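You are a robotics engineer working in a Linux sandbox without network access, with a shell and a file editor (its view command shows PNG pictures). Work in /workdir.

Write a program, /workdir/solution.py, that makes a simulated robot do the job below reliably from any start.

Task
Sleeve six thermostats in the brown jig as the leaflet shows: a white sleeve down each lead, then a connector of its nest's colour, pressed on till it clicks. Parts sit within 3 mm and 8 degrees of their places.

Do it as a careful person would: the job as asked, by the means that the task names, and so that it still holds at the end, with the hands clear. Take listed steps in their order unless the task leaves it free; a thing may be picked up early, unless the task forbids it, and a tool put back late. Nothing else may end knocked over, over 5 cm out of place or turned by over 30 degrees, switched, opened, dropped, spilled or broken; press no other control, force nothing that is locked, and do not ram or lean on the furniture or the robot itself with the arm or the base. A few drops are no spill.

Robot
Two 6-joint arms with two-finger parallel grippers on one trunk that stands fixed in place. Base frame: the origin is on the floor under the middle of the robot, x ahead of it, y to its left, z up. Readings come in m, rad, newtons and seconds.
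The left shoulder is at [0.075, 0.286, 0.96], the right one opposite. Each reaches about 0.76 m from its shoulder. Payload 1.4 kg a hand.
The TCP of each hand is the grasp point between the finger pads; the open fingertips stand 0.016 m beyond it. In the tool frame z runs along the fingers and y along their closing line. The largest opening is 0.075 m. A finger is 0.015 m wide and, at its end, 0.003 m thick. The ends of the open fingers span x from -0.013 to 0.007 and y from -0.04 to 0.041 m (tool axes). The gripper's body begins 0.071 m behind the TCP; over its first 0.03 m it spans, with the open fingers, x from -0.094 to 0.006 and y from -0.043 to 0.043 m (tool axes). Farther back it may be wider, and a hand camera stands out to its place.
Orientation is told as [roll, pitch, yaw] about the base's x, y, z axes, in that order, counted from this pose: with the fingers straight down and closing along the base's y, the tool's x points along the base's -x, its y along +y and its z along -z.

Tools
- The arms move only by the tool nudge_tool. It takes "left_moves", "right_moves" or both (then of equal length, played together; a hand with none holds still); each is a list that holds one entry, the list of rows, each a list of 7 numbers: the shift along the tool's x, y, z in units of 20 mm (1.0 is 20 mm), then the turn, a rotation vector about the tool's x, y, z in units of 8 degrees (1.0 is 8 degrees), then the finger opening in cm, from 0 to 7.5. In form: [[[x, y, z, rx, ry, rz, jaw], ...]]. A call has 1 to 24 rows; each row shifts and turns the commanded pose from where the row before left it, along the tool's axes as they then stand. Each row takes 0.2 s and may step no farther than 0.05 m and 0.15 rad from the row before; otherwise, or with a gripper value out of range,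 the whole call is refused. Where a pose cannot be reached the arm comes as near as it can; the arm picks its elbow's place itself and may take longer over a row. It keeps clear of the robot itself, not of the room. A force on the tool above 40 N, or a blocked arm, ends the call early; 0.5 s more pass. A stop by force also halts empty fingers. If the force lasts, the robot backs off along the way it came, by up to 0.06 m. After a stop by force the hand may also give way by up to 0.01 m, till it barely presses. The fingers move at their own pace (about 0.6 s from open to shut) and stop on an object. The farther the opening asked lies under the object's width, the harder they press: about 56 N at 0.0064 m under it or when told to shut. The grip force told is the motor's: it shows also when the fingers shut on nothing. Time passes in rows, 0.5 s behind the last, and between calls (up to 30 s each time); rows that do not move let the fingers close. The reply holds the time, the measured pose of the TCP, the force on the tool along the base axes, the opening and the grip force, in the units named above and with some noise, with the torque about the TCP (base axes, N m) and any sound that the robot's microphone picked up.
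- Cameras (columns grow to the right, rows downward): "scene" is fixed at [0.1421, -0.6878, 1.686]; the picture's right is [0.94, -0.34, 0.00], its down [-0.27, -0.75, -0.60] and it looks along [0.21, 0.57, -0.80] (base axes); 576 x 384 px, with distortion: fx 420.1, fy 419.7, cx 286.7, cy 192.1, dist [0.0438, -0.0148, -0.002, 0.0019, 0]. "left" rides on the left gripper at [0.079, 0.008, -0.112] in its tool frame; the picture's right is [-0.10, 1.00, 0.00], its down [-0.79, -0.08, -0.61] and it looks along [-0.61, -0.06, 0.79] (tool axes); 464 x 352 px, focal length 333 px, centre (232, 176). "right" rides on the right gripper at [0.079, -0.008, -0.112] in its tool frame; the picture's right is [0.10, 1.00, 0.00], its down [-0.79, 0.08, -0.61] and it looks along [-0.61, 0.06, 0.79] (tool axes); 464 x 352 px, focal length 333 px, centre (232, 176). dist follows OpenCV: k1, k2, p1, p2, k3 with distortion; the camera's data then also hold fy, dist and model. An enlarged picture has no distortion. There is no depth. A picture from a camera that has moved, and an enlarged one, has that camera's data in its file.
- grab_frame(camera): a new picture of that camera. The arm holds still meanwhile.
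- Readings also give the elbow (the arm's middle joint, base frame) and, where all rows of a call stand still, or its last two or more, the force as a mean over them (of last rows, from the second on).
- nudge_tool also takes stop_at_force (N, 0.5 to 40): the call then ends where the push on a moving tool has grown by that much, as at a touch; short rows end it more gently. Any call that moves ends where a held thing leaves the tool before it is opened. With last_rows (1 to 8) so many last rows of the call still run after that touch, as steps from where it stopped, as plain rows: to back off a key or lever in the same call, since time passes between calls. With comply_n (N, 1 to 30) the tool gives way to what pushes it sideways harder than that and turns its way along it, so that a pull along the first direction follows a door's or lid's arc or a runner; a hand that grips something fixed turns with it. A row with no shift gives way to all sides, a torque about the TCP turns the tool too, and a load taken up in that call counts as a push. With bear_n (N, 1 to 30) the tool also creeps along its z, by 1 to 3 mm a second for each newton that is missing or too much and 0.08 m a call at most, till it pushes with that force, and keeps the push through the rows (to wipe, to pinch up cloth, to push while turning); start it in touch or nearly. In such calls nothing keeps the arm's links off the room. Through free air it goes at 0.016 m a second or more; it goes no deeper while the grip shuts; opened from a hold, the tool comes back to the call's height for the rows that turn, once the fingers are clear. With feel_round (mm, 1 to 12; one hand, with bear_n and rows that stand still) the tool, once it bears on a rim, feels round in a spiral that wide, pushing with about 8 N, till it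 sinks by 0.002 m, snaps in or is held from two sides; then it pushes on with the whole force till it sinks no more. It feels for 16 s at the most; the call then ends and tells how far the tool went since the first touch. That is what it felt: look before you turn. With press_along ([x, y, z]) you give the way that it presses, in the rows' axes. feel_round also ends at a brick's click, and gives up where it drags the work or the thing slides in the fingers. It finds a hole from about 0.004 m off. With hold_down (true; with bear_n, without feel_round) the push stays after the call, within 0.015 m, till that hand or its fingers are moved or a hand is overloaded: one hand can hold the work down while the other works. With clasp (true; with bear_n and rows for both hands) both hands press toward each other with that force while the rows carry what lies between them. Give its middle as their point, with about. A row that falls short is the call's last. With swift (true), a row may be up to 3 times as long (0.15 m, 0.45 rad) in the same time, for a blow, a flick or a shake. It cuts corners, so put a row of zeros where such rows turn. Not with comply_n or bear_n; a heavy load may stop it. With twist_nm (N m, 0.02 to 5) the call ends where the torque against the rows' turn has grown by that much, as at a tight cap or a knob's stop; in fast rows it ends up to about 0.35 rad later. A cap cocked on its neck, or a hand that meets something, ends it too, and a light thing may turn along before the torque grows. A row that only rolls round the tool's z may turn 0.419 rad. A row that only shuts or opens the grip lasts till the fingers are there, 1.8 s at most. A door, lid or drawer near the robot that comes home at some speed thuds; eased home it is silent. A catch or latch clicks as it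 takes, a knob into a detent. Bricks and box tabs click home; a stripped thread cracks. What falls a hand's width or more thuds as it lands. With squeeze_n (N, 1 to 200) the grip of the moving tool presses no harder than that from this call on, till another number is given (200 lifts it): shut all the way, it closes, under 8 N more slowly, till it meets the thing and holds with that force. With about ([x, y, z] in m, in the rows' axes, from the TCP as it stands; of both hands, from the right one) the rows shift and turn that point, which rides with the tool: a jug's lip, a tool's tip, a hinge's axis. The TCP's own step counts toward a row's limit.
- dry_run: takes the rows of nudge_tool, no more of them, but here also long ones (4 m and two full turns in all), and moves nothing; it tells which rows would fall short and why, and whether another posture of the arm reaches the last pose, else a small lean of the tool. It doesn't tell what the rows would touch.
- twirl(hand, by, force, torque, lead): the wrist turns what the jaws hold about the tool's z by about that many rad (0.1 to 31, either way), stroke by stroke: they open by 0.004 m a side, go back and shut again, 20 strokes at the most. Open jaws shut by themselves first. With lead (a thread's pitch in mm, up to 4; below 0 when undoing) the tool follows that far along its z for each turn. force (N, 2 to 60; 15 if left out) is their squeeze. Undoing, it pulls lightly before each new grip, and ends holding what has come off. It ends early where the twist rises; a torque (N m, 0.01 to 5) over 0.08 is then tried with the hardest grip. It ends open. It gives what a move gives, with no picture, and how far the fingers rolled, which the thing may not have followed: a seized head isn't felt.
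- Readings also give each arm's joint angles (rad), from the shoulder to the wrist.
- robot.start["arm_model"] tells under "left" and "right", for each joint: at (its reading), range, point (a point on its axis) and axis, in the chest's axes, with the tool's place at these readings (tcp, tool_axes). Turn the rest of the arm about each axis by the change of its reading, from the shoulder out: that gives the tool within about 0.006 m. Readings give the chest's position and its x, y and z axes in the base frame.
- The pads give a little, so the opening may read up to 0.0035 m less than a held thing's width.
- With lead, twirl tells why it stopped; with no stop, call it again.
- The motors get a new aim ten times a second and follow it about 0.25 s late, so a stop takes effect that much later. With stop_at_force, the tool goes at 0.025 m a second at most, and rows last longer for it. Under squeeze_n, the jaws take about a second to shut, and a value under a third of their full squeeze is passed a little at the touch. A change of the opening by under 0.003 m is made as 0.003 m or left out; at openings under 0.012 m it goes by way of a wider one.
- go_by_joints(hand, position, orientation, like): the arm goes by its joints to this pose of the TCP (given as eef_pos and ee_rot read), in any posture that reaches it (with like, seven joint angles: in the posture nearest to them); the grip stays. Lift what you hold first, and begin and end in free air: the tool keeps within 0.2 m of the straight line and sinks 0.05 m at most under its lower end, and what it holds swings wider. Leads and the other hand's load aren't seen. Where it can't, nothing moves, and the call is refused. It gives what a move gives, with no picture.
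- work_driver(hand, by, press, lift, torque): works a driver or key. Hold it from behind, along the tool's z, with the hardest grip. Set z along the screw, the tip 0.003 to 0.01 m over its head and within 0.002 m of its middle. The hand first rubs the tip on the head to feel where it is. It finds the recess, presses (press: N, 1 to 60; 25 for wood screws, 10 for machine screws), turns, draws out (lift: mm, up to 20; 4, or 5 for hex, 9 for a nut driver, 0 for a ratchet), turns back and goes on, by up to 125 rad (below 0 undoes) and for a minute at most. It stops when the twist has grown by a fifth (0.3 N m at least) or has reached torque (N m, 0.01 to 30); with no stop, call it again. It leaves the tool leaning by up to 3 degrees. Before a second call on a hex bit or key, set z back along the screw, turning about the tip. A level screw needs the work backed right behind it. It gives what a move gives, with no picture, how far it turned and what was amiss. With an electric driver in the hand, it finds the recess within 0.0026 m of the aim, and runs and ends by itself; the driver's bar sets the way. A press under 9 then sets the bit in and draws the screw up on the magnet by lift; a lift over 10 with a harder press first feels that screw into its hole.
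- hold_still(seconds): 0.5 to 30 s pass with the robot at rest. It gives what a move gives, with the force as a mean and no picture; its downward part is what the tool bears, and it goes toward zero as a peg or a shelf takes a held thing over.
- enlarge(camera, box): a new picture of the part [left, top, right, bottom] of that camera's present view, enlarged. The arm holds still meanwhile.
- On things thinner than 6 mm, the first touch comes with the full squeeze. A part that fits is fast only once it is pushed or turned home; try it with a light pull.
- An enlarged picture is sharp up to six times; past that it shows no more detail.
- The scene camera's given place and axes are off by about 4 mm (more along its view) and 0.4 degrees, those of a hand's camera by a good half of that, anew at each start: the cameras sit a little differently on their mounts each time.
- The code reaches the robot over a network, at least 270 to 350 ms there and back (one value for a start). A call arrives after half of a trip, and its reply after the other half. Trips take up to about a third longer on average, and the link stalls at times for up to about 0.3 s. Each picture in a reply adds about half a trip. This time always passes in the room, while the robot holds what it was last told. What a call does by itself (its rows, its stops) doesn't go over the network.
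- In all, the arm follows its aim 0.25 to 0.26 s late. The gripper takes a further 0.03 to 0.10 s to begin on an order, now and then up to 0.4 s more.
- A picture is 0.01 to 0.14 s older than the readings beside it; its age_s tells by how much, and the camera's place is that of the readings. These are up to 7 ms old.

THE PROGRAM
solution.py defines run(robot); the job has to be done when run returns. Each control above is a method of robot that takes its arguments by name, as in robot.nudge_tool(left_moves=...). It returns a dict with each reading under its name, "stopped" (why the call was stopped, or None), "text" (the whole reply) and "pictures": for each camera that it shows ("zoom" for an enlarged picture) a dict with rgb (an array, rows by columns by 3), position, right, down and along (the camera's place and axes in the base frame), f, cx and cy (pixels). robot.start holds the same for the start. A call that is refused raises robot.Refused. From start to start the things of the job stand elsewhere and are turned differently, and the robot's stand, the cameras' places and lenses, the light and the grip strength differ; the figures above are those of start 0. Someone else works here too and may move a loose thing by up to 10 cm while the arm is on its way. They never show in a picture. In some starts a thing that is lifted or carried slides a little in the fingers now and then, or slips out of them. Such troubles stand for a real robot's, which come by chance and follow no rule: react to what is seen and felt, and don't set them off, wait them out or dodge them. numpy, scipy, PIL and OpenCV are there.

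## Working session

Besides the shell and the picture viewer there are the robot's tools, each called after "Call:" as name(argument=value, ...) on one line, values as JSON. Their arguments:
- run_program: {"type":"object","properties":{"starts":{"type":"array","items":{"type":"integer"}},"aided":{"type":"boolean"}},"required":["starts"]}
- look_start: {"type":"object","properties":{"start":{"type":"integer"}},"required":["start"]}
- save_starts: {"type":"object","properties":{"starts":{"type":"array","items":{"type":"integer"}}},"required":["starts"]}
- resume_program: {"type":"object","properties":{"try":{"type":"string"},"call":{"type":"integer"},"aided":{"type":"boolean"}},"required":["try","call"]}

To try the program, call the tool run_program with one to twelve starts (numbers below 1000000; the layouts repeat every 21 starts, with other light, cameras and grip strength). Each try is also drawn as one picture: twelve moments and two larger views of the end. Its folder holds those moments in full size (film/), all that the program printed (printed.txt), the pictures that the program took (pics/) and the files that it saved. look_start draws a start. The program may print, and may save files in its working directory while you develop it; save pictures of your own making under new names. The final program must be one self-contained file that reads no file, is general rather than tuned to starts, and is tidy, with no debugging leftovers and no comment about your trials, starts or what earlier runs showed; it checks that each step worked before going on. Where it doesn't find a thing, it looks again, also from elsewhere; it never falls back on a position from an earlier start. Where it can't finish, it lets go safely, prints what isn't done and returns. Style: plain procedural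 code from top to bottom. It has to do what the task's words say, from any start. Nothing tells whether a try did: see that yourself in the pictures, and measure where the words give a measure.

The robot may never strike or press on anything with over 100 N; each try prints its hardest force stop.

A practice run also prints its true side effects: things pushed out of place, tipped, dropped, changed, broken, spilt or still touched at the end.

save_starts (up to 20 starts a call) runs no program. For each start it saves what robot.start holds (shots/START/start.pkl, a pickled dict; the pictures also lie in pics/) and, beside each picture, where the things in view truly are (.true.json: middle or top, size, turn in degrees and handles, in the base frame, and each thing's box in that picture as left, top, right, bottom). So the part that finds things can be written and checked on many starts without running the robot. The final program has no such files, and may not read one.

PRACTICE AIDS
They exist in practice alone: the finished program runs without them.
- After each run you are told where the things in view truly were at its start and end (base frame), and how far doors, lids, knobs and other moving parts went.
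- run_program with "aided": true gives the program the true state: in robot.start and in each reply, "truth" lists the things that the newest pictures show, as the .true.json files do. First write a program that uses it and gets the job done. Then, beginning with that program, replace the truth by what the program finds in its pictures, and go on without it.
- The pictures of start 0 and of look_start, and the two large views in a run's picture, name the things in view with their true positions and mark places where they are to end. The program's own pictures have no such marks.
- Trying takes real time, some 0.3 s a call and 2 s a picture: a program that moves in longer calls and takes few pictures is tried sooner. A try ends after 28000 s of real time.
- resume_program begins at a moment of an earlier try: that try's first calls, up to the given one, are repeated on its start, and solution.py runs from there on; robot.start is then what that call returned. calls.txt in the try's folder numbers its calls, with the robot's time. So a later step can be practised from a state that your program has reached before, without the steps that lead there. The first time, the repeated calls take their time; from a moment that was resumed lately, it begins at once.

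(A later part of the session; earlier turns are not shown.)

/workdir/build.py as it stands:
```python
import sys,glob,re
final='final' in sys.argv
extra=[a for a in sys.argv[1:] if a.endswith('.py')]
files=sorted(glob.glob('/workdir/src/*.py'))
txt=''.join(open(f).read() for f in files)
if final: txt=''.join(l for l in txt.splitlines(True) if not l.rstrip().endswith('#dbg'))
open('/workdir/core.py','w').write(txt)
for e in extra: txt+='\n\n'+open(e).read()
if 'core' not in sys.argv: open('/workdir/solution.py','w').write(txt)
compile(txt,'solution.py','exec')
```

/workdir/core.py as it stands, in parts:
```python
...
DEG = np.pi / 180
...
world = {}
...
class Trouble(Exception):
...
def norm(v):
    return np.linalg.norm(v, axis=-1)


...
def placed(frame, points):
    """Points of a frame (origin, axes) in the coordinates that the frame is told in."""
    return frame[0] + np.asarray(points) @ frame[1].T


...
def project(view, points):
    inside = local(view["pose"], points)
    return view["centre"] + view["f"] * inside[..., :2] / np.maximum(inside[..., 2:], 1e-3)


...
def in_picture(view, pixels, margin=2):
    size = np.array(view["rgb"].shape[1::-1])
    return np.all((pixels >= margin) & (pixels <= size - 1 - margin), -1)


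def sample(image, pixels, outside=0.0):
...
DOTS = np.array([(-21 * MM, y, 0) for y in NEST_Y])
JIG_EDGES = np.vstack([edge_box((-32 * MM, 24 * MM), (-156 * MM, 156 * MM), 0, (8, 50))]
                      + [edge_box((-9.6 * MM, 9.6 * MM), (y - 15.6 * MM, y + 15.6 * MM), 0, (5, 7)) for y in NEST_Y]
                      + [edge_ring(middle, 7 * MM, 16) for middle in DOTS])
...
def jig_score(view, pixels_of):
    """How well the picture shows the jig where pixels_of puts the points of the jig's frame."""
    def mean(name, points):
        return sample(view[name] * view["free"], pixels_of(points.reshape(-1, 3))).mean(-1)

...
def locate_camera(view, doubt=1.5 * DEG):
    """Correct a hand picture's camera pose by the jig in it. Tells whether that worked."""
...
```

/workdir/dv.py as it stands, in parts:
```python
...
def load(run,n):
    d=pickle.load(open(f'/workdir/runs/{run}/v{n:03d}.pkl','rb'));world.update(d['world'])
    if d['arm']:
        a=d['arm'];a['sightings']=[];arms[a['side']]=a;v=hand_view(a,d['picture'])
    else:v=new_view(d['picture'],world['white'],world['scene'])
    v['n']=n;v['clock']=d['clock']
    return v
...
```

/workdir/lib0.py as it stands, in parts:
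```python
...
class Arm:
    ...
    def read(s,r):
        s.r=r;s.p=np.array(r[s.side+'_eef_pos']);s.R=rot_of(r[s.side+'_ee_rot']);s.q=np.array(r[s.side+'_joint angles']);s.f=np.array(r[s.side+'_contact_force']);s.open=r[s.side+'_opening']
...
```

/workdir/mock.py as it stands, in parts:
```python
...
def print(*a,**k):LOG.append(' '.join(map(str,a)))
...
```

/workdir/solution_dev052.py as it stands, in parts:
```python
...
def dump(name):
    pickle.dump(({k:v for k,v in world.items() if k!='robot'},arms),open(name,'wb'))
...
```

```bash
cd /workdir && cat src/40_see.py && grep -n "locate_camera" src/*.py
```

```text
# ---------------------------------------------------------------- pictures

def project(view, points):
    inside = local(view["pose"], points)
    return view["centre"] + view["f"] * inside[..., :2] / np.maximum(inside[..., 2:], 1e-3)


def rays(view, pixels):
    slope = (np.asarray(pixels, float) - view["centre"]) / view["f"]
    return unit(np.concatenate([slope, np.ones_like(slope[..., :1])], -1) @ view["pose"][1].T)


def on_level(view, pixels, height):
    ray = rays(view, pixels)
    return view["pose"][0] + ray * (height - view["pose"][0][2]) / np.minimum(ray[..., 2:], -1e-6)


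def pixels_per_metre(view, point):
    return view["f"] / local(view["pose"], point)[..., 2]


def in_picture(view, pixels, margin=2):
    size = np.array(view["rgb"].shape[1::-1])
    return np.all((pixels >= margin) & (pixels <= size - 1 - margin), -1)


def sample(image, pixels, outside=0.0):
    shape = pixels.shape[:-1]
    count = int(np.prod(shape))
    padded = np.zeros((-(-count // 1000) * 1000, 2), np.float32)
    padded[:count] = np.clip(pixels.reshape(-1, 2), -9, 9999)
    values = cv2.remap(image, padded.reshape(-1, 1000, 2), None, cv2.INTER_LINEAR, borderValue=(outside,) * 3)
    return values.reshape((-1,) + image.shape[2:])[:count].reshape(shape + image.shape[2:])


def ramp(x, low, high):
    return np.clip((x - low) / (high - low), 0, 1)


def new_view(picture, white, pose=None):
    """A picture with its camera, and how much each pixel has of the colours that matter."""
    rgb = picture["rgb"].astype(np.float32) * white.astype(np.float32)
    logs = np.log(cv2.GaussianBlur(rgb, (0, 0), 0.6) + 8)
    warm, cold = logs[..., 0] - logs[..., 1], logs[..., 2] - logs[..., 1]
    lens = np.stack([picture["right"], picture["down"], picture["along"]], 1)
    view = dict(rgb=rgb, grey=rgb.mean(2), warm=warm, cold=cold, f=picture["f"], arm=None,
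                centre=np.array([picture["cx"], picture["cy"]]) - 0.5,
                pose=pose or (np.array(picture["position"]), Rotation.from_matrix(lens).as_matrix()),
                red=ramp(warm + cold, 0.35, 0.7), blue=ramp(cold - warm, 0.35, 0.7),
                yellow=ramp(-cold - 1.5 * warm, 0.1, 0.35) * ramp(warm, -0.12, -0.04), free=np.ones(rgb.shape[:2], np.float32))
    view["brown"] = ramp(warm, 0.14, 0.3) * (1 - view["red"]) * (1 - view["yellow"])
    return view


def camera_pose(arm, tool):
    return placed(tool, arm["mount"][0] + arm["shift"]), tool[1] @ arm["mount"][1]


def tool_of(arm, camera, shift):
    axes = camera[1] @ arm["mount"][1].T
    return camera[0] - axes @ (arm["mount"][0] + shift), axes


def finger_outlines(opening):
    corners = [(7, 16, 3), (-6, 16, 3), (7, -12, 7), (-34, -12, 7), (7, -55, 25), (-95, -50, 25)]
    for sign in (-1, 1):
        for rows in (corners[:4], corners[2:]):
            yield np.array([(x, sign * (opening / MM / 2 + y), z) for x, z, thick in rows for y in (0, thick)]) * MM
    yield np.array([(x, y, z) for x in (7, -95) for y in (-65, 65) for z in (-60, -80)]) * MM


def blank_out(weights, view, points, nearest=0.02):
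    if local(view["pose"], points)[:, 2].min() > nearest:
        hull = cv2.convexHull(np.clip(project(view, points), -9999, 9999).round().astype(np.int32))
        cv2.fillConvexPoly(weights, hull, 0.0)


def hand_view(arm, picture):
    view = new_view(picture, arm["white"])
    view["reading"] = tool_of(arm, view["pose"], np.zeros(3))
    tool = true_pose(arm, view["reading"])
    view["pose"], view["arm"] = camera_pose(arm, tool), arm
    for outline in finger_outlines(arm["opening"]):
        blank_out(view["free"], view, placed(tool, outline), -1)
    view["free"] = cv2.erode(view["free"], np.ones((2 * int(view["f"] / 200) + 1,) * 2, np.uint8))
    return view


def camera_of(arm):
    """A hand's camera as it stands now, or the scene camera if arm is None."""
    whole = world["robot"].start["pictures"][arm["side"] if arm else "scene"]
    pose = camera_pose(arm, tool_pose(arm)) if arm else world["scene"]
    return dict(pose=pose, f=whole["f"], centre=np.array([whole["cx"], whole["cy"]]), rgb=whole["rgb"])


def look(arm, point=None, zoom=1.0):
    """A picture from a hand's camera, or from the scene camera if arm is None, enlarged about a point."""
    name = arm["side"] if arm else "scene"
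    size = np.array(camera_of(arm)["rgb"].shape[1::-1])
    middle = size / 2 if point is None else project(camera_of(arm), point)
    span = np.round(size / zoom)
    corner = np.clip(np.round(middle - span / 2), 0, size - span)
    if arm and zoom == 1:
        picture = world["robot"].grab_frame(camera=name)["pictures"][name]
    else:
        picture = world["robot"].enlarge(camera=name, box=[int(x) for x in (*corner, *(corner + span))])["pictures"]["zoom"]
    view = hand_view(arm, picture) if arm else new_view(picture, world["white"], world["scene"])
    keep(view, picture) #dbg
    return view


def look_closely(arm, point, width):
    """A picture that is enlarged so as to show about this width round a point."""
    camera = camera_of(arm)
    return look(arm, point, np.clip(camera["rgb"].shape[1] / (pixels_per_metre(camera, point) * width), 1, 6))
def keep(view, picture): #dbg
    world["shots"] = view["n"] = world.get("shots", 0) + 1 #dbg
    arm = view["arm"] #dbg
    pickle.dump(dict(picture=picture, pose=view["pose"], reading=view.get("reading"), clock=world.get("clock"), arm=arm and {k: v for k, v in arm.items() if k != "sightings"}, world={k: v for k, v in world.items() if k != "robot"}), open("v%03d.pkl" % view["n"], "wb")) #dbg


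def white_balance(rgb):
    """Gains that make the bench grey; it fills most of a picture of the work."""
    pixels = rgb.reshape(-1, 3).astype(float) + 8
    cast = np.median(np.log(pixels / pixels[:, 1:2]), axis=0)
    return np.exp(-cast)


def fit_edges(view, outline, x, spread, reaches, image=None):
    """Fit the numbers x so that the outline comes to lie on edges of the picture.

    outline(x) gives pixels (n, 2, 2): points and their neighbours along the edge. spread is how far x
    may be off, reaches how far (pixels) an edge is sought in each round. Returns x, its information
    matrix, and for each point how far it lies from its edge (inf with no edge, nan if out of sight).
    """
    image = cv2.GaussianBlur(view["rgb"] if image is None else image, (0, 0), 0.7)
    image = image.reshape(image.shape[:2] + (-1,))
    first, prior = np.array(x, float), np.diag(1 / np.square(spread))
    x = first.copy()
    for reach in reaches:
        pixels = outline(x)
        along = unit(pixels[:, 1] - pixels[:, 0])
        normal = np.stack([-along[:, 1], along[:, 0]], 1)
        offsets = np.arange(-reach - 1, reach + 1.01, 0.25)
        line = pixels[:, :1] + normal[:, None] * offsets[:, None]
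        profile = np.mean([sample(image, line + t * along[:, None]) for t in (-1, 0, 1)], 0).reshape(len(line), len(offsets), -1)
        slope = norm(profile[:, 8:] - profile[:, :-8]) * (1 - 0.3 * (offsets[4:-4] / reach) ** 2)
        best = slope.argmax(1)
        found, strength = offsets[4:-4][best], slope.max(1)
        seen = (sample(view["free"], pixels[:, 0] + normal * found[:, None]) > 0.99) & in_picture(view, pixels[:, 0], 4)
        usable = seen * ramp(strength, 5, 20) * (best > 0) * (best < slope.shape[1] - 1)
        slopes = jacobian(lambda y: dot(outline(y)[:, 0], normal), x)[1]
        change = np.zeros(len(x))
        for width in np.geomspace(reach, max(reach / 4, 0.5), 6):
            weights = usable / (1 + ((found - slopes @ change) / width) ** 2) ** 2 / (1 + width) ** 2
            information = (slopes.T * weights) @ slopes
            change = np.linalg.solve(information + prior, slopes.T @ (weights * found) + prior @ (first - x))
        x = x + change
    miss = np.where(usable > 0.2, abs(found - slopes @ change), np.inf)
    return x, information, np.where(seen, miss, np.nan)


def edge_line(a, b, count):
    points = np.array(a) + np.linspace(0.1, 0.9, count)[:, None] * (np.array(b) - np.array(a))
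    return np.stack([points, points + 0.1 * MM * unit(np.array(b) - np.array(a))], 1)


def edge_box(x, y, z, counts):
    """Edges of a level rectangle; counts are the points on a side along x and on one along y."""
    lines = [edge_line((x[0], at, z), (x[1], at, z), counts[0]) for at in y]
    return np.vstack(lines + [edge_line((at, y[0], z), (at, y[1], z), counts[1]) for at in x])


def edge_ring(middle, radius, count):
    angles = np.arange(count)[:, None] * 2 * np.pi / count + np.array([0, 0.02])
    return np.array(middle) + radius * np.stack([np.cos(angles), np.sin(angles), 0 * angles], -1)
src/50_bench.py:121:def locate_camera(view, doubt=1.5 * DEG):
src/62_survey.py:218:    if locate_camera(view, 2 * DEG if len(arm["sightings"]) > 1 else 4 * DEG if arm["sightings"] else 7 * DEG):
src/62_survey.py:278:        locate_camera(view, 1 * DEG)
src/75_fit.py:40:    views = [unhidden(view, part) for view in views if not view["arm"] or locate_camera(view, 1 * DEG)]
src/75_fit.py:372:            locate_camera(view, 1 * DEG)
```

```bash
cd /workdir && cat src/62_survey.py
```

```text
# ---------------------------------------------------------------- finding the parts

# The job lies within this part of the jig's frame; to the left of NEIGHBOUR another job's things begin.
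WORK_AREA = np.array([(-0.325, -0.53), (0.39, 0.5)])
NEIGHBOUR = 0.43
# The axes of a connector or a sleeve that lies along x, and of a thermostat that does.
LYING = turn([0, 90 * DEG, 0])
FALLEN = LYING @ yawed(90 * DEG)


def loose(*kinds):
    return [part for part in world["parts"] if part["kind"] in kinds and not part.get("held") and "nest" not in part]


def forget(part):
    world["parts"] = [other for other in world["parts"] if other is not part]
    world["forgotten"].append(part)


def take_in(part):
    """Add a part to the known ones. If it was known at this place before, what went wrong with it then is kept."""
    for old in world["forgotten"]:
        if old["kind"] == part["kind"] and norm(middle_of(old) - middle_of(part)) < 15 * MM and stands(old) == stands(part):
            part.update({key: old[key] for key in ("fails", "hitches", "tried", "sights") if key in old})
    world["parts"].append(part)


def in_work_area(point):
    inside = local(world["jig"], point)[..., :2]
    return np.all((inside > WORK_AREA[0]) & (inside < WORK_AREA[1]), -1)


def behind_something(eye, point):
    """Whether the line of sight to a point passes through the leaflet or the robot's stand."""
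    line = point + np.linspace(0.01, 1, 150)[:, None] * (eye - point)
    return any(box_gap(line, *box).min() < 3 * MM for box in world["screens"])


def resting_place(view, pixel, height):
    """Where a thing is that shows at this pixel and is so high over what it lies on."""
    for level in (HOLDER_TOP, JIG_TOP):
        point = on_level(view, pixel, level + height)
        if support_under(point) == level:
            return point
    return on_level(view, pixel, TABLE + height)


def resting_parts(view, pixel, colour):
    """All the ways in which a part of this colour may rest so that its middle shows at the pixel."""
    yaws = yawed(np.arange(0, 360, 15) * DEG)
    ways = [("connector", CONNECTOR_RADIUS, axes) for axes in yaws[:12] @ LYING] + [("connector", 10 * MM, np.eye(3))]
    if colour == "yellow":
        ways += [("thermostat", 7 * MM, axes) for axes in yaws[:12]]
    return [dict(kind=kind, colour=colour, frame=(resting_place(view, pixel, height) - axes @ MIDDLES[kind], axes))
            for kind, height, axes in ways]


def lead_shows(view, part):
    low, high = (placed(part["frame"], height * UP) for height in (14 * MM, 80 * MM))
    return find_rod(view, low, high, LEAD_RADIUS, 3 * MM, 3 * MM)[2]


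def on_its_dot(part):
    """Whether a part lies on a dot of its own colour, so that only some of it can be told from that."""
    distances = norm(flat(placed(world["jig"], DOTS) - middle_of(part)))
    return distances.min() < 10 * MM and world["colours"][distances.argmin()] == part["colour"]


def explain(view, pixel, colour, extent):
    """The parts that make up a patch of colour of about this extent, roughly."""
    guesses = resting_parts(view, pixel, colour)
    patch = cut_patch(view, guesses[0], extent + 8 * MM, 1500)
    if patch is None or patch["level"] < 0.2:
        return []
    weights, found = patch["weights"].copy(), []
    stamps = [paint(patch, guess["kind"], guess["frame"]).astype(np.float32) for guess in guesses]
    anchor = np.clip(project(patch, middle_of(guesses[0])).round(), 0, np.array(weights.shape[::-1]) - 1).astype(int)
    while len(found) < 3 and np.sum(patch["image"] * weights > 0.5) > (90 if found else 30) * (patch["scale"] * MM) ** 2:
        evidence, options = ((2 * patch["image"] - 1) * weights).astype(np.float32), {}
        for guess, stamp in zip(guesses, stamps):
            gain = cv2.filter2D(evidence, -1, stamp, anchor=tuple(anchor.tolist()), borderType=cv2.BORDER_CONSTANT)
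            if guess["kind"] == "connector" and stands(guess):
                gain -= 0.1 * stamp.sum()
            if gain.max() > options.get(guess["kind"], dict(gain=-np.inf))["gain"]:
                shift = np.array(np.unravel_index(gain.argmax(), gain.shape)[::-1]) - anchor
                height = middle_of(guess)[2] - support_under(middle_of(guess))
                middle = resting_place(patch, project(patch, middle_of(guess)) + shift, height)
                frame = (guess["frame"][0] + middle - middle_of(guess), guess["frame"][1])
                options[guess["kind"]] = dict(guess, frame=frame, gain=gain.max(), match=gain.max() / stamp.sum())
        part = options["connector"]
        if colour == "yellow":
            # Brass is a much duller yellow than the connectors' plastic; a thermostat is also larger and has a lead.
            tone = np.percentile(patch["strength"][patch["image"] * weights > 0.25], 90)
            size = np.clip(options["thermostat"]["gain"] / max(part["gain"], 1), 0.5, 1.5)
            lead = lead_shows(view, options["thermostat"])
            if tone - 0.5 * size - 0.15 * (lead > 0.75) < 0.26:
                part = dict(options["thermostat"], lead=lead)
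        if part["match"] < (0.17 if view.get("located") and on_its_dot(part) else 0.3):
            break
        found.append(part)
        cover = paint(patch, part["kind"], part["frame"])
        weights *= cv2.dilate(cover, np.ones((3, 3), np.uint8), iterations=int(1.5 * MM * patch["scale"]) + 1) < 0.3
    return [part for part in found if local(world["jig"], middle_of(part))[1] < NEIGHBOUR or part.get("lead", 0) > 0.6]


def off_settled_parts(view, colour):
    """Weights that leave out the parts of this colour that are fitted, and the brass of fallen thermostats."""
    free = view["free"].copy()
    for part in world["parts"]:
        if part.get("colour") == colour and not part.get("held") and ("nest" in part or not shows_colour(part)):
            half = (7, 7, 15) if part["kind"] == "connector" else (18, 18, 12)
            blank_out(free, view, placed(part["frame"], MIDDLES[part["kind"]] + block(*((-x, x) for x in half))))
    return free


def parts_in(view, colours=COLOURS):
    """The loose thermostats and connectors that a picture shows."""
    found = []
    for colour in colours:
        free = off_settled_parts(view, colour)
        mask = view[colour] * off_dots(dict(view, free=free), colour) > 0.5
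        labels, count = ndimage.label(ndimage.binary_dilation(mask, iterations=2))
        for label in range(1, count + 1):
            pixels = np.argwhere((labels == label) & mask)[:, ::-1]
            point = resting_place(view, pixels.mean(0), 6 * MM)
            scale = pixels_per_metre(view, point)
            if (len(pixels) < 10 or not 40 < len(pixels) / (scale * MM) ** 2 < 900 or not in_work_area(point)
                    or not in_picture(view, pixels).all() or behind_something(view["pose"][0], point)
                    or unit(view["pose"][0] - point)[2] < 0.4):
                continue
            alone = dict(view, free=free * ((labels == label) | (labels == 0)) * np.maximum(off_steps(view, point), mask))
            found += explain(alone, pixels.mean(0), colour, norm(pixels - pixels.mean(0)).max() / scale)
    return found


def behind_an_arm(view, point):
    balls = np.vstack([balls_of(arm, tool_pose(arm), arm["opening"]) for arm in arms.values() if arm is not view["arm"]])
    return blocked(view["pose"][0], point, balls + [0, 0, 0, 0.02]).any()


def in_plain_view(view, part):
    middle = middle_of(part)
    wide, near = (project(view, middle + grid([-size, 0, size], [-size, 0, size])) for size in (22 * MM, 8 * MM))
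    free = off_dots(dict(view, free=off_settled_parts(view, part["colour"])), part["colour"])
    return (in_picture(view, wide).all() and sample(view["free"], wide).min() > 0.5 and sample(free, near).min() > 0.5
            and not hidden(view["pose"][0], middle, [part]).any() and not behind_an_arm(view, middle)
            and pixels_per_metre(view, middle) > 650 and unit(view["pose"][0] - middle)[2] > 0.5)


def looks_bare(view, part):
    """Whether there is neither the colour of a part where it should be, nor anything that glints."""
    spots = project(view, middle_of(part) + grid(*[np.linspace(-10, 10, 15) * MM] * 2))
    around = project(view, middle_of(part) + edge_ring((0, 0, 0), 25 * MM, 30)[:, 0])
    bench = np.median(sample(view["grey"], around))
    glint = sample(view["grey"], spots) > min(1.5 * bench + 10, bench + 35)
    return np.mean(glint | (sample(view[part["colour"]], spots) > 0.5)) < 0.06


def update_parts(view):
    """Bring what is known of the loose parts in line with a picture."""
    found = parts_in(view)
    known = [part for part in loose(*KINDS) if shows_colour(part)]
    pairs = [(norm(flat(middle_of(old) - middle_of(new))), i, j) for i, old in enumerate(known) for j, new in enumerate(found)
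             if old["colour"] == new["colour"]]
    olds, news = set(range(len(known))), set(range(len(found)))
    for distance, i, j in sorted(pairs):
        if i in olds and j in news and distance < 20 * MM:
            olds.remove(i)
            news.remove(j)
            old, detail = known[i], pixels_per_metre(view, middle_of(known[i]))
            if detail > old["detail"] or (distance > 8 * MM and view["arm"] and in_plain_view(view, old)):
                old.update(found[j], detail=detail, examined=None)
    for i in olds:
        if in_plain_view(view, known[i]) and looks_bare(view, known[i]):
            log("gone", known[i]["kind"], known[i]["colour"], middle_of(known[i]) * 1000) #dbg
            forget(known[i])
    for j in news:
        take_in(dict(found[j], detail=pixels_per_metre(view, middle_of(found[j]))))


def survey():
    """Look over the whole bench with the scene camera, piece by piece. Returns the pictures."""
    for arm in arms.values():
        park(arm)
    whole = camera_of(None)
    places = placed(world["jig"], grid(*(np.arange(low, high, 0.03) for low, high in WORK_AREA.T), TABLE - JIG_TOP)).reshape(-1, 3)
    pixels = project(whole, places)
    open_ = in_picture(whole, pixels, 8) & [not behind_something(whole["pose"][0], place) for place in places]
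    covers = np.all(abs(pixels[:, None] - pixels) < np.array(whole["rgb"].shape[1::-1]) / 6 - 12, -1)
    views = []
    while (covers & open_).sum(1).max() > 3:
        best = (covers & open_).sum(1).argmax()
        views.append(look(None, places[best], 3))
        update_parts(views[-1])
        open_ &= ~covers[best]
    return views


def best_eye(target, spare=(), unlike=(), elevation=70 * DEG):
    """The arm that gets a view of a place best."""
    return min(arms.values(), key=lambda arm: (view_for(arm, target, spare, unlike, elevation=elevation) or [99])[0]
               + 4 * norm(target - arm["base"]))


def go_and_look(arm, target, spare=(), unlike=(), margin=0.015, elevation=70 * DEG):
    """Bring a hand's camera over a place and take in what it shows. Returns the picture."""
    arm["jaw"], barred = max(arm["jaw"], 0.03), []
    while True:
        choice = len(barred) < 3 and view_for(arm, target, spare, [*unlike, *barred], margin, elevation)
        if not choice:
            raise Trouble("the %s hand cannot look there" % arm["side"])
        if attempt(travel, arm, *choice[1]):
            break
        barred.append(unit(target - camera_pose(arm, choice[1])[0]))
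    view = look(arm)
    if locate_camera(view, 2 * DEG if len(arm["sightings"]) > 1 else 4 * DEG if arm["sightings"] else 7 * DEG):
        note_dots(view)
    if arm["sightings"]:
        update_parts(view)
    return view


def reversed_frame(part):
    foot, axes = part["frame"]
    if part["kind"] == "thermostat":
        return foot, axes @ yawed(np.pi)
    return 2 * middle_of(part) - foot, axes @ turn([0, np.pi, 0])


def pin_shows(view, frame):
    """How much the place of a connector's pin stands out from what lies beside it (0 to 1)."""
    line = placed(frame, np.linspace(22, 24.5, 6)[:, None] * MM * UP)
    side = across_view(view, line[0], frame[1][:, 2])
    left, middle, right = (np.log(sample(view["rgb"], project(view, line[:, None] + np.array(offsets)[:, None] * MM * side)) + 15)
                           for offsets in ((-4, -3.5, -3), (-1, 0, 1), (3, 3.5, 4)))
    return ramp(np.minimum(norm(middle - left), norm(middle - right)).mean(), 0.1, 0.7)


def fit_either_way(views, part, ways, reach=3 * MM):
    """Fit a part both ways round. Returns the better frame, how well it fits, and by how much it is better."""
    fits = [fit_part(views, part, ways, reach)]
    fits.append(fit_part(views, dict(part, frame=reversed_frame(dict(part, frame=fits[0][0]))), ways, 2 * MM))
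    scores = [quality + (part["kind"] == "connector") * 0.15 * np.mean([pin_shows(view, frame) for view in views])
              for frame, quality in fits]
    log("  either", [view["n"] for view in views], part["kind"], np.array([f[1] for f in fits]), np.array(scores)) #dbg
    return *fits[int(scores[1] > scores[0])], abs(scores[1] - scores[0])


def doubt_part(part, complaint):
    """Give up on a look at a part; the second time in a row, give up on its being there."""
    part["unseen"] = part.get("unseen", 0) + 1
    if part["unseen"] > 1:
        forget(part)
    raise Trouble("a %s %s" % (part["kind"], complaint))


def sights_to_avoid(part):
    return part.get("sights", [])[-2:] if part.get("fails", 0) + part.get("hitches", 0) > 1 else []


def note_sight(part, view):
    part["sights"] = part.get("sights", []) + [unit(middle_of(part) - view["pose"][0])]


def by_the_jig(part):
    return box_gap(middle_of(part), *world["supports"][0])


def close_up(arm, part, unlike):
    """An enlarged picture of a loose part from above, and the part as it roughly shows there."""
    note_sight(part, go_and_look(arm, middle_of(part), [part], unlike))
    if not any(part is other for other in world["parts"]):
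        raise Trouble("a %s is no longer where it was" % part["kind"])
    view = look_closely(arm, middle_of(part), 0.1)
    if by_the_jig(part) < 15 * MM:
        locate_camera(view, 1 * DEG)
    found = [other for other in parts_in(view, [part["colour"]]) if norm(middle_of(other) - middle_of(part)) < 25 * MM]
    if not found:
        doubt_part(part, "does not show where it should")
    return view, min(found, key=lambda other: norm(middle_of(other) - middle_of(part)))


def near_a_step(point):
    return any(box_gap(point, frame, low, np.add(high, 0.1 * UP)) < 15 * MM for frame, low, high in world["supports"])


def keep_off_walls(part):
    """A connector that seems to reach into a wall lies against it. The more often it was not got, the more room is assumed."""
    least = CONNECTOR_RADIUS + 0.4 * MM * part.get("fails", 0)
    for frame, low, high in world["supports"]:
        middle = local(frame, middle_of(part))
        away = flat(middle - np.clip(middle, low, high))
        if middle[2] < 0 < norm(away) < least:
            part["frame"] = (part["frame"][0] + frame[1] @ (least * unit(away) - away), part["frame"][1])


def examine(arm, part):
    """Find exactly how a loose thermostat or connector lies."""
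    view, rough = close_up(arm, part, sights_to_avoid(part))
    views, ways = [view], ON_LEVEL
    sights = [unit(middle_of(rough) - view["pose"][0])]
    if rough["kind"] == "connector" and not stands(rough) and near_a_step(middle_of(rough)):
        second, other = close_up(arm, part, sights)
        sights.append(unit(middle_of(other) - second["pose"][0]))
        squares = [np.eye(3) - np.outer(sight, sight) for sight in sights]
        middle = np.linalg.solve(sum(squares), squares[0] @ view["pose"][0] + squares[1] @ second["pose"][0])
        on_bench = on_level(view, project(view, middle_of(rough)), TABLE + CONNECTOR_RADIUS)
        if support_under(middle) == JIG_TOP and (middle[2] > TABLE + 9 * MM or box_gap(on_bench, *world["supports"][0]) < -3 * MM):
            views, middle[2] = [view, second], max(middle[2], NEST_FLOOR + CONNECTOR_RADIUS)
            ways = freedom(5 * MM * np.eye(3), 0.2 * rough["frame"][1].T[:2])
        else:
            level = HOLDER_TOP if middle[2] > TABLE + 15 * MM else TABLE
            middle = on_level(view, project(view, middle_of(rough)), level + CONNECTOR_RADIUS)
        rough["frame"] = (rough["frame"][0] + middle - middle_of(rough), rough["frame"][1])
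    frame, quality, _ = fit_either_way([unhidden(one, part) for one in views], rough, ways)
    part.update(kind=rough["kind"], frame=frame, detail=pixels_per_metre(view, frame[0]))
    log("examined", part["kind"], part["colour"], middle_of(part) * 1000, heading(frame[1][:, 0 if stands(part) else 2]) / DEG, frame[1][2, 2], quality) #dbg
    if quality < 0.55:
        doubt_part(part, "could not be made out")
    keep_off_walls(part)
    part.update(unseen=0, examined=arm["side"])


def sleeve_in(hole):
    return dict(kind="sleeve", hole=hole, frame=(placed(world["holder"], hole - HOLE_DEPTH * UP), world["holder"][1]))


def recount_sleeves():
    """Look from three sides whether a sleeve has dropped back into one of the holder's empty holes."""
    middle = placed(world["holder"], HOLDER_SLEEVES.mean(0) + 20 * MM * UP)
    sights, shows = [], []
    for _ in range(3):
        arm = best_eye(middle, loose("sleeve"), sights, 55 * DEG)
        sights.append(unit(middle - go_and_look(arm, middle, loose("sleeve"), sights, elevation=55 * DEG)["pose"][0]))
        view = look_closely(arm, middle, 0.2)
        shows.append([find_rod(view, *placed(world["holder"], hole + np.outer((5, 45), MM * UP)), SLEEVE_RADIUS, 4 * MM, 2 * MM)[2]
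                      for hole in HOLDER_SLEEVES])
    log("recount", np.array(shows).ravel()) #dbg
    for hole, qualities in zip(HOLDER_SLEEVES, np.transpose(shows)):
        known = any(norm(middle_of(part) - middle_of(sleeve_in(hole))) < 15 * MM for part in loose("sleeve"))
        if not known and np.sum(qualities > 0.7) > 1 and qualities[qualities > 0].min() > 0.55:
            take_in(sleeve_in(hole))


def examine_holder(arm, sleeve):
    """Find the holder anew as this hand's camera has it, and with it the sleeves that stand in it."""
    holder = world["holder"]
    go_and_look(arm, holder[0], loose("sleeve"), sights_to_avoid(sleeve))
    view = look_closely(arm, holder[0], 0.24)
    note_sight(sleeve, view)
    x, share = fit_level(view, HOLDER_EDGES, np.r_[holder[0][:2], heading(holder[1][:, 0])], HOLDER_TOP, (16, 8, 4, 2, 2))
    log("holder", view["n"], (x[:2] - holder[0][:2]) / MM, share) #dbg
    if share > 0.4:
        holder = level_frame(x, HOLDER_TOP)
    for part in loose("sleeve"):
        if "hole" in part:
            part["frame"] = (placed(holder, part["hole"] - HOLE_DEPTH * UP), holder[1])
    sleeve["examined"] = arm["side"]
```

```bash
cd /workdir && cat src/80_start.py src/90_job.py
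```

```text
# ---------------------------------------------------------------- getting ready

# The robot's own body: the plate that the arms stand on, the pole between them, and the head.
ROBOT_BODY = [((np.zeros(3), np.eye(3)), low, high) for low, high in (
    ((-0.15, -0.43, 0.78), (0.165, 0.43, 0.895)), ((-0.12, -0.05, 0.85), (0.025, 0.05, 1.5)), ((-0.2, -0.12, 1.45), (0.06, 0.12, 1.6)))]


def wake_up(robot):
    """Get to know the arms and the cameras."""
    world.update(robot=robot, boxes=list(ROBOT_BODY), screens=ROBOT_BODY[:1], supports=[], parts=[], forgotten=[], doubted=set())
    for side in SIDES:
        arms[side] = new_arm(side, robot.start)
        arms[side]["white"] = white_balance(robot.start["pictures"][side]["rgb"])
    take_readings(robot.start)
    scene = new_view(robot.start["pictures"]["scene"], np.ones(3))
    world["scene"], world["white"] = scene["pose"], white_balance(scene["rgb"])


def calibrate_hand(arm):
    """Raise the hand toward the wall to find how its camera sits, and fold the arm away."""
    for swing, pitch in ((0, 0.7), (-0.4, 0.5), (0.4, 0.5), (0, 0.3)):
        travel(arm, *pose_at(arm, [swing, -0.1, 1.3, pitch, 0, 0]))
        if calibrate_camera(arm):
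            break
    park(arm)


def seek(find):
    """Look with the scene camera till find gives something, with the arms swung elsewhere for each new try."""
    for swing in (0.9, 1.5, 0.2, 0.9):
        for arm in arms.values():
            park(arm, swing)
        result = find()
        if result is not None:
            return result
    return None


def sight_jig():
    world.update(dots=np.zeros((6, len(COLOURS))), colours=[None] * 6)
    x = find_jig(look(None))
    if x is None:
        return None
    view = look_closely(None, level_frame(x, JIG_TOP)[0], 0.55)
    x, share = fit_level(view, JIG_EDGES, x, JIG_TOP, (8, 4, 2, 2))
    world["jig"] = level_frame(x, JIG_TOP)
    note_dots(view)
    log("jig", x * 1000, share, world["dots"].max(1)) #dbg
    return world["jig"] if share > 0.4 and world["colours"].count(None) < 3 else None


def sight_holder():
    x = find_holder(look(None, placed(world["jig"], (0, -0.2, 0)), 2))
    if x is None:
        return None
    x, share = fit_level(look_closely(None, level_frame(x, HOLDER_TOP)[0], 0.35), HOLDER_EDGES, x, HOLDER_TOP, (8, 4, 2, 2))
    log("holder", local(world["jig"], level_frame(x, HOLDER_TOP)[0]) * 1000, share) #dbg
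    return level_frame(x, HOLDER_TOP)


def find_bench():
    """Find the jig, the holder with its sleeves and the leaflet, and mark what the arms must keep away from."""
    jig = seek(sight_jig)
    if jig is None:
        raise Trouble("the jig was not found")
    holder = world["holder"] = seek(sight_holder)
    if holder is None:
        raise Trouble("the sleeves were not found")
    x = seek(lambda: find_leaflet(look(None)))
    if x is None:
        raise Trouble("the leaflet was not found, so the way past it is unknown")
    log("leaflet", local(jig, level_frame(x, TABLE)[0]) * 1000, wrap(x[2] - heading(jig[1][:, 0])) / DEG) #dbg
    width, height = LEAFLET_SIZE[0] / 2 + 5 * MM, LEAFLET_SIZE[1] + 5 * MM
    leaflet = ((level_frame(x, TABLE)[0], yawed(x[2]) @ turn([0, LEAFLET_LEAN, 0])), (-4 * MM, -width, 0), (0.2, width, height))
    world["supports"] = [(jig, (-0.032, -0.156, -0.02), (0.024, 0.156, 0)), (holder, (-0.084, -0.062, -0.02), (0.084, 0.062, 0))]
    wall = (jig, (0.41, -2, -0.1), (1, 2, 2))
    neighbour = [(jig, (-0.15, NEIGHBOUR, -0.1), (1, 2, 0.04)), (jig, (0.08, 0.52, -0.1), (1, 2, 0.27))]
    world["screens"] = ROBOT_BODY[:1] + [leaflet]
    world["boxes"] = ROBOT_BODY + [leaflet, wall] + neighbour + world["supports"]
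    world["parts"] = [sleeve_in(hole) for hole in HOLDER_SLEEVES]


def true_up(arm):
    """Look at the jig from several sides, to learn how the hand truly stands."""
    sights = []
    for y in (0, 0.06, -0.06, 0, 0.1, -0.1):
        if len(arm["sightings"]) < 3:
            target = placed(world["jig"], (0, y, 0))
            view = go_and_look(arm, target, (), sights, 0.025 if arm["sightings"] else 0.06)
            log("true up", arm["side"], view["n"], view.get("located"), view.get("fit", [0])[:2]) #dbg
            sights.append(unit(target - view["pose"][0]))
    if not arm["sightings"]:
        raise Trouble("the %s hand's camera does not see the jig" % arm["side"])
    park(arm)


def see_all_dots():
    """Look from close by at the dots whose colour has not shown yet."""
    for nest, spot in enumerate(placed(world["jig"], DOTS)):
        sights = []
        while world["colours"][nest] is None:
            if len(sights) > 2:
                raise Trouble("the colour of nest %d does not show" % (nest + 1))
            sights.append(unit(spot - go_and_look(best_eye(spot, (), sights), spot, (), sights)["pose"][0]))


# ---------------------------------------------------------------- the job

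MOST_TRIES = 7


def open_nests(kind, colour=None):
    """The nests that are ready for a part of this kind, and for a connector, of this colour."""
    return [nest for nest in range(6) if len(in_nest(nest)) == KINDS.index(kind)
            and (kind != "connector" or colour in (None, world["colours"][nest]))]


def nests_for(part):
    """The nests that will need a part like this one; all if it is one too many."""
    return [nest for nest in range(6) if not in_nest(nest, part["kind"])
            and (part["kind"] != "connector" or world["colours"][nest] == part["colour"])] or list(range(6))


def candidates(kind):
    return [part for part in loose(kind) if open_nests(kind, part.get("colour")) and part.get("fails", 0) < MOST_TRIES]


def lacking(kind):
    """Whether too few parts of this kind, or connectors of some colour, are known that may yet be fitted."""
    wanted = [world["colours"][nest] * (kind == "connector") for nest in range(6) if not in_nest(nest, kind)]
    known = [part["colour"] if kind == "connector" else "" for part in loose(kind) if part.get("fails", 0) < MOST_TRIES]
    return any(wanted.count(colour) > known.count(colour) for colour in wanted)


def inspect(part, arm=None):
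    """Look closely at a part with the hand that is given, or with the one that gets there best."""
    if part.get("fails", 0) > 2:
        part.pop("hole", None)
    how = examine_holder if "hole" in part else examine if shows_colour(part) else examine_rod
    how(arm or best_eye(middle_of(part), [part]), part)


def plan_and_take(part, plan):
    """Take a part as plan(sides) chooses, after a fresh look with the hand that does it. Returns the move, or None."""
    fresh = not part.get("examined")
    if fresh:
        inspect(part)
    move = plan(SIDES)
    if move and not (fresh and move["arm"]["side"] == part["examined"]):
        inspect(part, move["arm"])
        move = plan([move["arm"]["side"]])
    if move:
        log("TAKE", part["kind"], part.get("colour"), move["arm"]["side"], "cost", move["cost"], "pitch", pitch_of(move["pose"][1]) / DEG, "grip", local(part["frame"], move["pose"][0]) / MM, move["opening"] / MM) #dbg
        grasp(part, move)
        lift(move["arm"], part)
    return move


def put_away(part):
    """Put a held part on a free place from which it is easy to fit; or else back where it came from; or else straight down."""
    arm = arms[part["held"]]
    part["stuck"] = part.get("stuck", 0) + 1
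    if part["stuck"] > 3:
        lower(arm, np.zeros(3), tool_pose(arm)[0], 0.4, 3 * MM)
        ease_off(arm)
        let_go(arm, part, carried(tool_pose(arm), part["grip"]))
        return
    move = choose_move(part, bench_goals(part, nests_for(part)), 0.02) if part["stuck"] < 3 else None
    log("ASIDE", part["kind"], move and move["frame"][0] * 1000) #dbg
    set_down(arm, part, move["frame"] if move else part["origin"])
    if move:
        part.update(moves=part.get("moves", 0) + 1, tried=[])


def move_aside(part):
    """Move a part to a better place. Tells whether there was a way to."""
    if plan_and_take(part, lambda sides: choose_move(part, bench_goals(part, nests_for(part)), 0.02, False, sides)):
        put_away(part)
        return True
    return False


def in_the_way(part):
    """Whether a connector has to be moved before the thermostats stand in the jig."""
    if support_under(middle_of(part)) == JIG_TOP:
        return True
    if by_the_jig(part) > 0.14 or part.get("moves"):
        return False
    if not part.get("examined"):
        inspect(part)
    move = when_jig_is_full(choose_move, part, *fitting_goals(part, nests_for(part))[:2])
    return move is None or move["cost"] > 2.5


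def clear_the_jig():
    """Move the connectors that lie on the jig or close by it. Returns what it costs to fill each nest before the rest are gone."""
    costs = np.zeros(6)
    for part in sorted(loose("connector"), key=by_the_jig):
        if any(part is other for other in world["parts"]) and not part.get("harmless"):
            part["hitches"] = part.get("hitches", 0) + 1
            if part["hitches"] <= MOST_TRIES:
                part["harmless"] = not in_the_way(part)
                if part["harmless"] or move_aside(part):
                    continue
                part.update(hitches=part["hitches"] - 0.5, examined=None)
            distances = norm(flat(np.array([nest_frame(nest)[0] for nest in range(6)]) - middle_of(part)))
            on_jig = support_under(middle_of(part)) == JIG_TOP
            costs += np.where(on_jig & (distances < 30 * MM), np.inf, 6 * ramp(-distances, -0.15, -0.05))
    return costs


def next_part(kind):
    """The part to work on: the nearest that has given least trouble, or of the sleeves in the holder, the one that is best
    brought to the farthest nest."""
    def difficulty(sleeve):
        move = plan_fitting(sleeve, open_nests(kind)[:1], np.zeros(6))
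        return (move["cost"] if move else 20) + 5 * by_the_jig(sleeve) + 3 * sleeve.get("fails", 0)

    parts = sorted(candidates(kind), key=lambda one: by_the_jig(one) + 0.3 * one.get("fails", 0)
                   - one.get("moves", 0) * (kind == "thermostat"))
    return min([part for part in parts[:4] if "hole" in part], key=difficulty) if "hole" in parts[0] else parts[0]


def fit_next(kind):
    """Fit one more part of a kind, or bring one nearer to that. Tells whether there was one to work on."""
    costs = clear_the_jig() if kind == "thermostat" else np.zeros(6)
    if not candidates(kind) or np.isinf(costs[open_nests(kind)]).all():
        return False
    part = next_part(kind)
    part["fails"] = part.get("fails", 0) + 1
    nests = open_nests(kind, part.get("colour"))
    limit = 5 + 2 * part.get("moves", 0) + part["fails"] + costs[nests].min()
    choices = [nests]
    if "hole" in part:
        # The nest that lies farthest from the holder comes first: not every sleeve can be brought to it.
        choices, limit, costs = [nests[:1], nests], np.inf, 2.0 * (np.arange(6) != nests[0])

    def plan(sides):
        moves = (plan_fitting(part, some, costs, sides=sides) for some in choices if part["kind"] == kind)
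        return next((move for move in moves if move and move["cost"] < limit), None)

    if plan_and_take(part, plan):
        fit(part, nests, costs)
    elif part["kind"] == kind and "hole" not in part and move_aside(part):
        part["fails"] -= 0.5
    return True


def empty_the_hands():
    """After a mishap, put down what is held. What has slipped out right over its nest may have dropped into place."""
    for part in [part for part in world["parts"] if part.get("held")]:
        arm = arms[part["held"]]
        foot = carried(tool_pose(arm), part["grip"])[0]
        below = [nest for nest in open_nests(part["kind"], part.get("colour")) if norm(flat(lead_tip(nest) - foot)) < 8 * MM]
        if "nest" in part:
            leave_fitted(part, part["nest"])
        elif arm["load"] is not None:
            put_away(part)
        elif below:
            log("LOST over its nest", part["kind"], foot * 1000) #dbg
            leave_fitted(part, below[0])
        else:
            log("LOST", part["kind"], foot * 1000) #dbg
            forget(part)
            let_go(arm, part, (flat(foot) + TABLE * UP, np.eye(3)))


def search(kind):
    """Look for missing parts: in the holder, then with the scene camera, then all over the bench with the hands' cameras,
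    beginning where the last one got lost. Tells whether they were found."""
    log("SEARCH", kind) #dbg
    last = ([world["jig"][0]] + [middle_of(part) for part in world["forgotten"] if part["kind"] == kind])[-1]
    places = placed(world["jig"], grid((-0.24, -0.12, 0, 0.12, 0.27), (-0.4, -0.2, 0, 0.2, 0.38), TABLE - JIG_TOP)).reshape(-1, 3)
    checked = []

    def look_over(views):
        if kind in PALE:
            follow_streaks(views, kind, checked)

    if kind == "sleeve":
        attempt(recount_sleeves)
    if lacking(kind):
        attempt(look_over, survey())
    for place in sorted([flat(last) + TABLE * UP, *places], key=lambda one: norm(one - last)):
        if lacking(kind) and room_gap((place + 0.03 * UP)[None], world["parts"])[0] > 0:
            attempt(lambda: look_over([go_and_look(best_eye(place), place, elevation=55 * DEG)]))
    return not lacking(kind)


def attempt(function, *arguments):
    """Tells whether a step went through."""
    try:
        function(*arguments)
        return True
    except Trouble as trouble:
        log("TROUBLE:", trouble) #dbg
        print("A step failed:", trouble)
        return False


def next_step(progress):
    """Do what is most pressing: clear up after a mishap, check what was just fitted, look for what is missing, or fit more.

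    progress counts for each kind how often it was sought in vain, and lists the stages before which all nests are checked anew.
    """
    empty_the_hands()
    while world["doubted"]:
        nest = world["doubted"].pop()
        if in_nest(nest):
            verify(nest)
    slack = [part for nest in range(6) for part in in_nest(nest, "connector") if not part["good"] and part["fails"] < MOST_TRIES]
    missing = [kind for kind in KINDS if lacking(kind) and progress[kind] < 1]
    kinds = [kind for kind in KINDS if open_nests(kind) and progress[kind] < 3]
    if kinds and kinds[0] != progress.get("stage"): progress["stage"] = kinds[0]; checkpoint(kinds[0]) #dbg
    stage = (kinds + ["end"])[0]
    if slack:
        press_again(slack[0])
    elif stage in progress["checks"] and not missing:
        progress["checks"].remove(stage)
        world["doubted"] = set(range(6))
    elif missing or kinds:
        if missing or not fit_next(kinds[0]):
            kind = (missing or kinds)[0]
            progress[kind] += 1
            progress[kind] -= 0.8 * search(kind)
    else:
        progress["over"] = True


def do_job():
    progress = dict(dict.fromkeys(KINDS, 0), checks=["sleeve", "end"], over=False)
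    for _ in range(200):
        if not progress["over"]:
            attempt(next_step, progress)


def stand_back():
    empty_the_hands()
    for arm in arms.values():
        park(arm)


def report():
    undone = ["nest %d: %s %s" % (nest + 1, kind, "not rightly fitted" if in_nest(nest, kind) else "missing")
              for nest in range(6) for kind in KINDS if not any(part["good"] for part in in_nest(nest, kind))]
    print("Not done: " + "; ".join(undone) if undone else "All six thermostats are sleeved and have their connectors.")


def run(robot):
    wake_up(robot)
    steps = [(calibrate_hand, arm) for arm in arms.values()] + [(find_bench,), (survey,)]
    steps += [(true_up, arm) for arm in arms.values()] + [(see_all_dots,)]
    if all(any(attempt(*one) for _ in range(3)) for one in steps):
        do_job()
    any(attempt(stand_back) for _ in range(4))
    report()
```

```bash
cd /workdir && python3 build.py core && cat > t64.py <<'EOF'
exec(open('/workdir/dv.py').read())
import glob,sys
rows=[]
for r in sys.argv[1:]:
    for f in sorted(glob.glob(f'/workdir/runs/{r}/v*.pkl')):
        n=int(f[-7:-4])
        d=pickle.load(open(f,'rb'))
        if not d['arm'] or 'jig' not in d['world'] or n<25: continue
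        if d['picture']['f']>345: continue
        v=load(r,n)
        E=placed(world['jig'],JIG_EDGES)[:,0]
        px=project(v,E);vis=in_picture(v,px,4)&(sample(v['free'],px)>0.99)
        if vis.sum()<30: continue
        D=project(v,placed(world['jig'],DOTS));nd=(in_picture(v,D,6)&(sample(v['free'],D)>0.99)).sum()
        s0=jig_score(v,lambda p:project(v,placed(world['jig'],p)))
        p0=v['pose'];c=E[vis].mean(0);a=project(v,c)
        ok=locate_camera(v,2*DEG)
        if 'fit' not in v: continue
        move=norm(project(v,c)-a)
        rows.append((r,n,vis.sum(),nd,s0,ok,v['fit'][0],v['fit'][1],norm(v['fit'][2][3:])/DEG,move))
pickle.dump(rows,open('/tmp/t64_%s.pkl'%sys.argv[1],'wb'))
EOF
ls -d runs/052* ; (python3 t64.py 052_start6300 052_start6311 052_start6303 052_start6308 & python3 t64.py 052_start6313 052_start6317 052_start6306 052_start6320 ; wait)
python3 - <<'EOF'
import pickle,glob,numpy as np
rows=sum((pickle.load(open(f,'rb')) for f in glob.glob('/tmp/t64_*.pkl')),[])
print(len(rows))
for lo,hi in ((30,60),(60,90),(90,120),(120,160),(160,220),(220,400)):
    R=[r for r in rows if lo<=r[2]<hi]
    ok=[r for r in R if r[5]]
    if ok:print(lo,hi,len(R),len(ok),'move px pct',np.percentile([r[9] for r in ok],[50,90,100]).round(1),'deg',np.percentile([r[8] for r in ok],[50,90,100]).round(2))
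for r in rows:
    if r[5] and (r[9]>6 or r[8]>1.5): print(r[0],r[1],'vis',r[2],'dots',r[3],'s0 %.2f'%r[4],r[6],r[7],'deg %.1f px %.1f'%r[8:])
EOF
```

```text
runs/052_start6300
runs/052_start6303
runs/052_start6304
runs/052_start6306
runs/052_start6307
runs/052_start6308
runs/052_start6310
runs/052_start6311
runs/052_start6313
runs/052_start6315
runs/052_start6317
runs/052_start6320
435
30 60 37 21 move px pct [ 2.   5.4 14.1] deg [0.47 1.35 2.02]
60 90 37 37 move px pct [ 1.7 15.4 18.7] deg [0.53 1.97 2.59]
90 120 43 43 move px pct [ 1.7  3.9 18.8] deg [0.4  0.93 2.13]
120 160 54 54 move px pct [ 1.1  3.5 12. ] deg [0.36 0.85 1.65]
160 220 86 86 move px pct [1.1 2.9 6.7] deg [0.34 0.65 1.02]
220 400 178 178 move px pct [1.1 2.9 9.3] deg [0.28 0.67 1.5 ]
052_start6313 313 vis 83 dots 0 s0 0.41 58 79 deg 2.2 px 17.9
052_start6317 26 vis 331 dots 5 s0 1.61 334 334 deg 0.6 px 7.5
052_start6317 39 vis 50 dots 0 s0 0.31 55 55 deg 2.0 px 9.8
052_start6317 71 vis 316 dots 6 s0 1.19 299 307 deg 0.1 px 9.3
052_start6317 73 vis 319 dots 6 s0 1.22 302 304 deg 0.4 px 8.2
052_start6317 90 vis 254 dots 4 s0 0.99 233 248 deg 1.0 px 6.8
052_start6317 105 vis 129 dots 1 s0 0.48 96 106 deg 1.3 px 12.0
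052_start6317 372 vis 81 dots 0 s0 0.42 53 78 deg 2.2 px 17.7
052_start6317 402 vis 89 dots 0 s0 0.45 55 92 deg 1.8 px 14.0
052_start6320 26 vis 315 dots 6 s0 0.89 320 326 deg 0.8 px 7.7
052_start6320 227 vis 65 dots 0 s0 0.35 52 67 deg 2.2 px 17.6
052_start6300 348 vis 95 dots 0 s0 0.45 66 92 deg 2.1 px 18.8
052_start6311 32 vis 152 dots 2 s0 0.84 162 162 deg 1.3 px 7.6
052_start6311 36 vis 356 dots 6 s0 1.61 350 356 deg 1.5 px 2.4
052_start6311 40 vis 65 dots 1 s0 -0.01 66 70 deg 1.0 px 6.2
052_start6311 281 vis 33 dots 0 s0 0.28 50 78 deg 1.5 px 14.1
052_start6311 310 vis 166 dots 3 s0 0.50 131 163 deg 1.0 px 6.7
052_start6311 349 vis 70 dots 0 s0 0.35 52 73 deg 2.6 px 18.7
052_start6303 269 vis 121 dots 2 s0 0.62 97 121 deg 1.6 px 0.6
```

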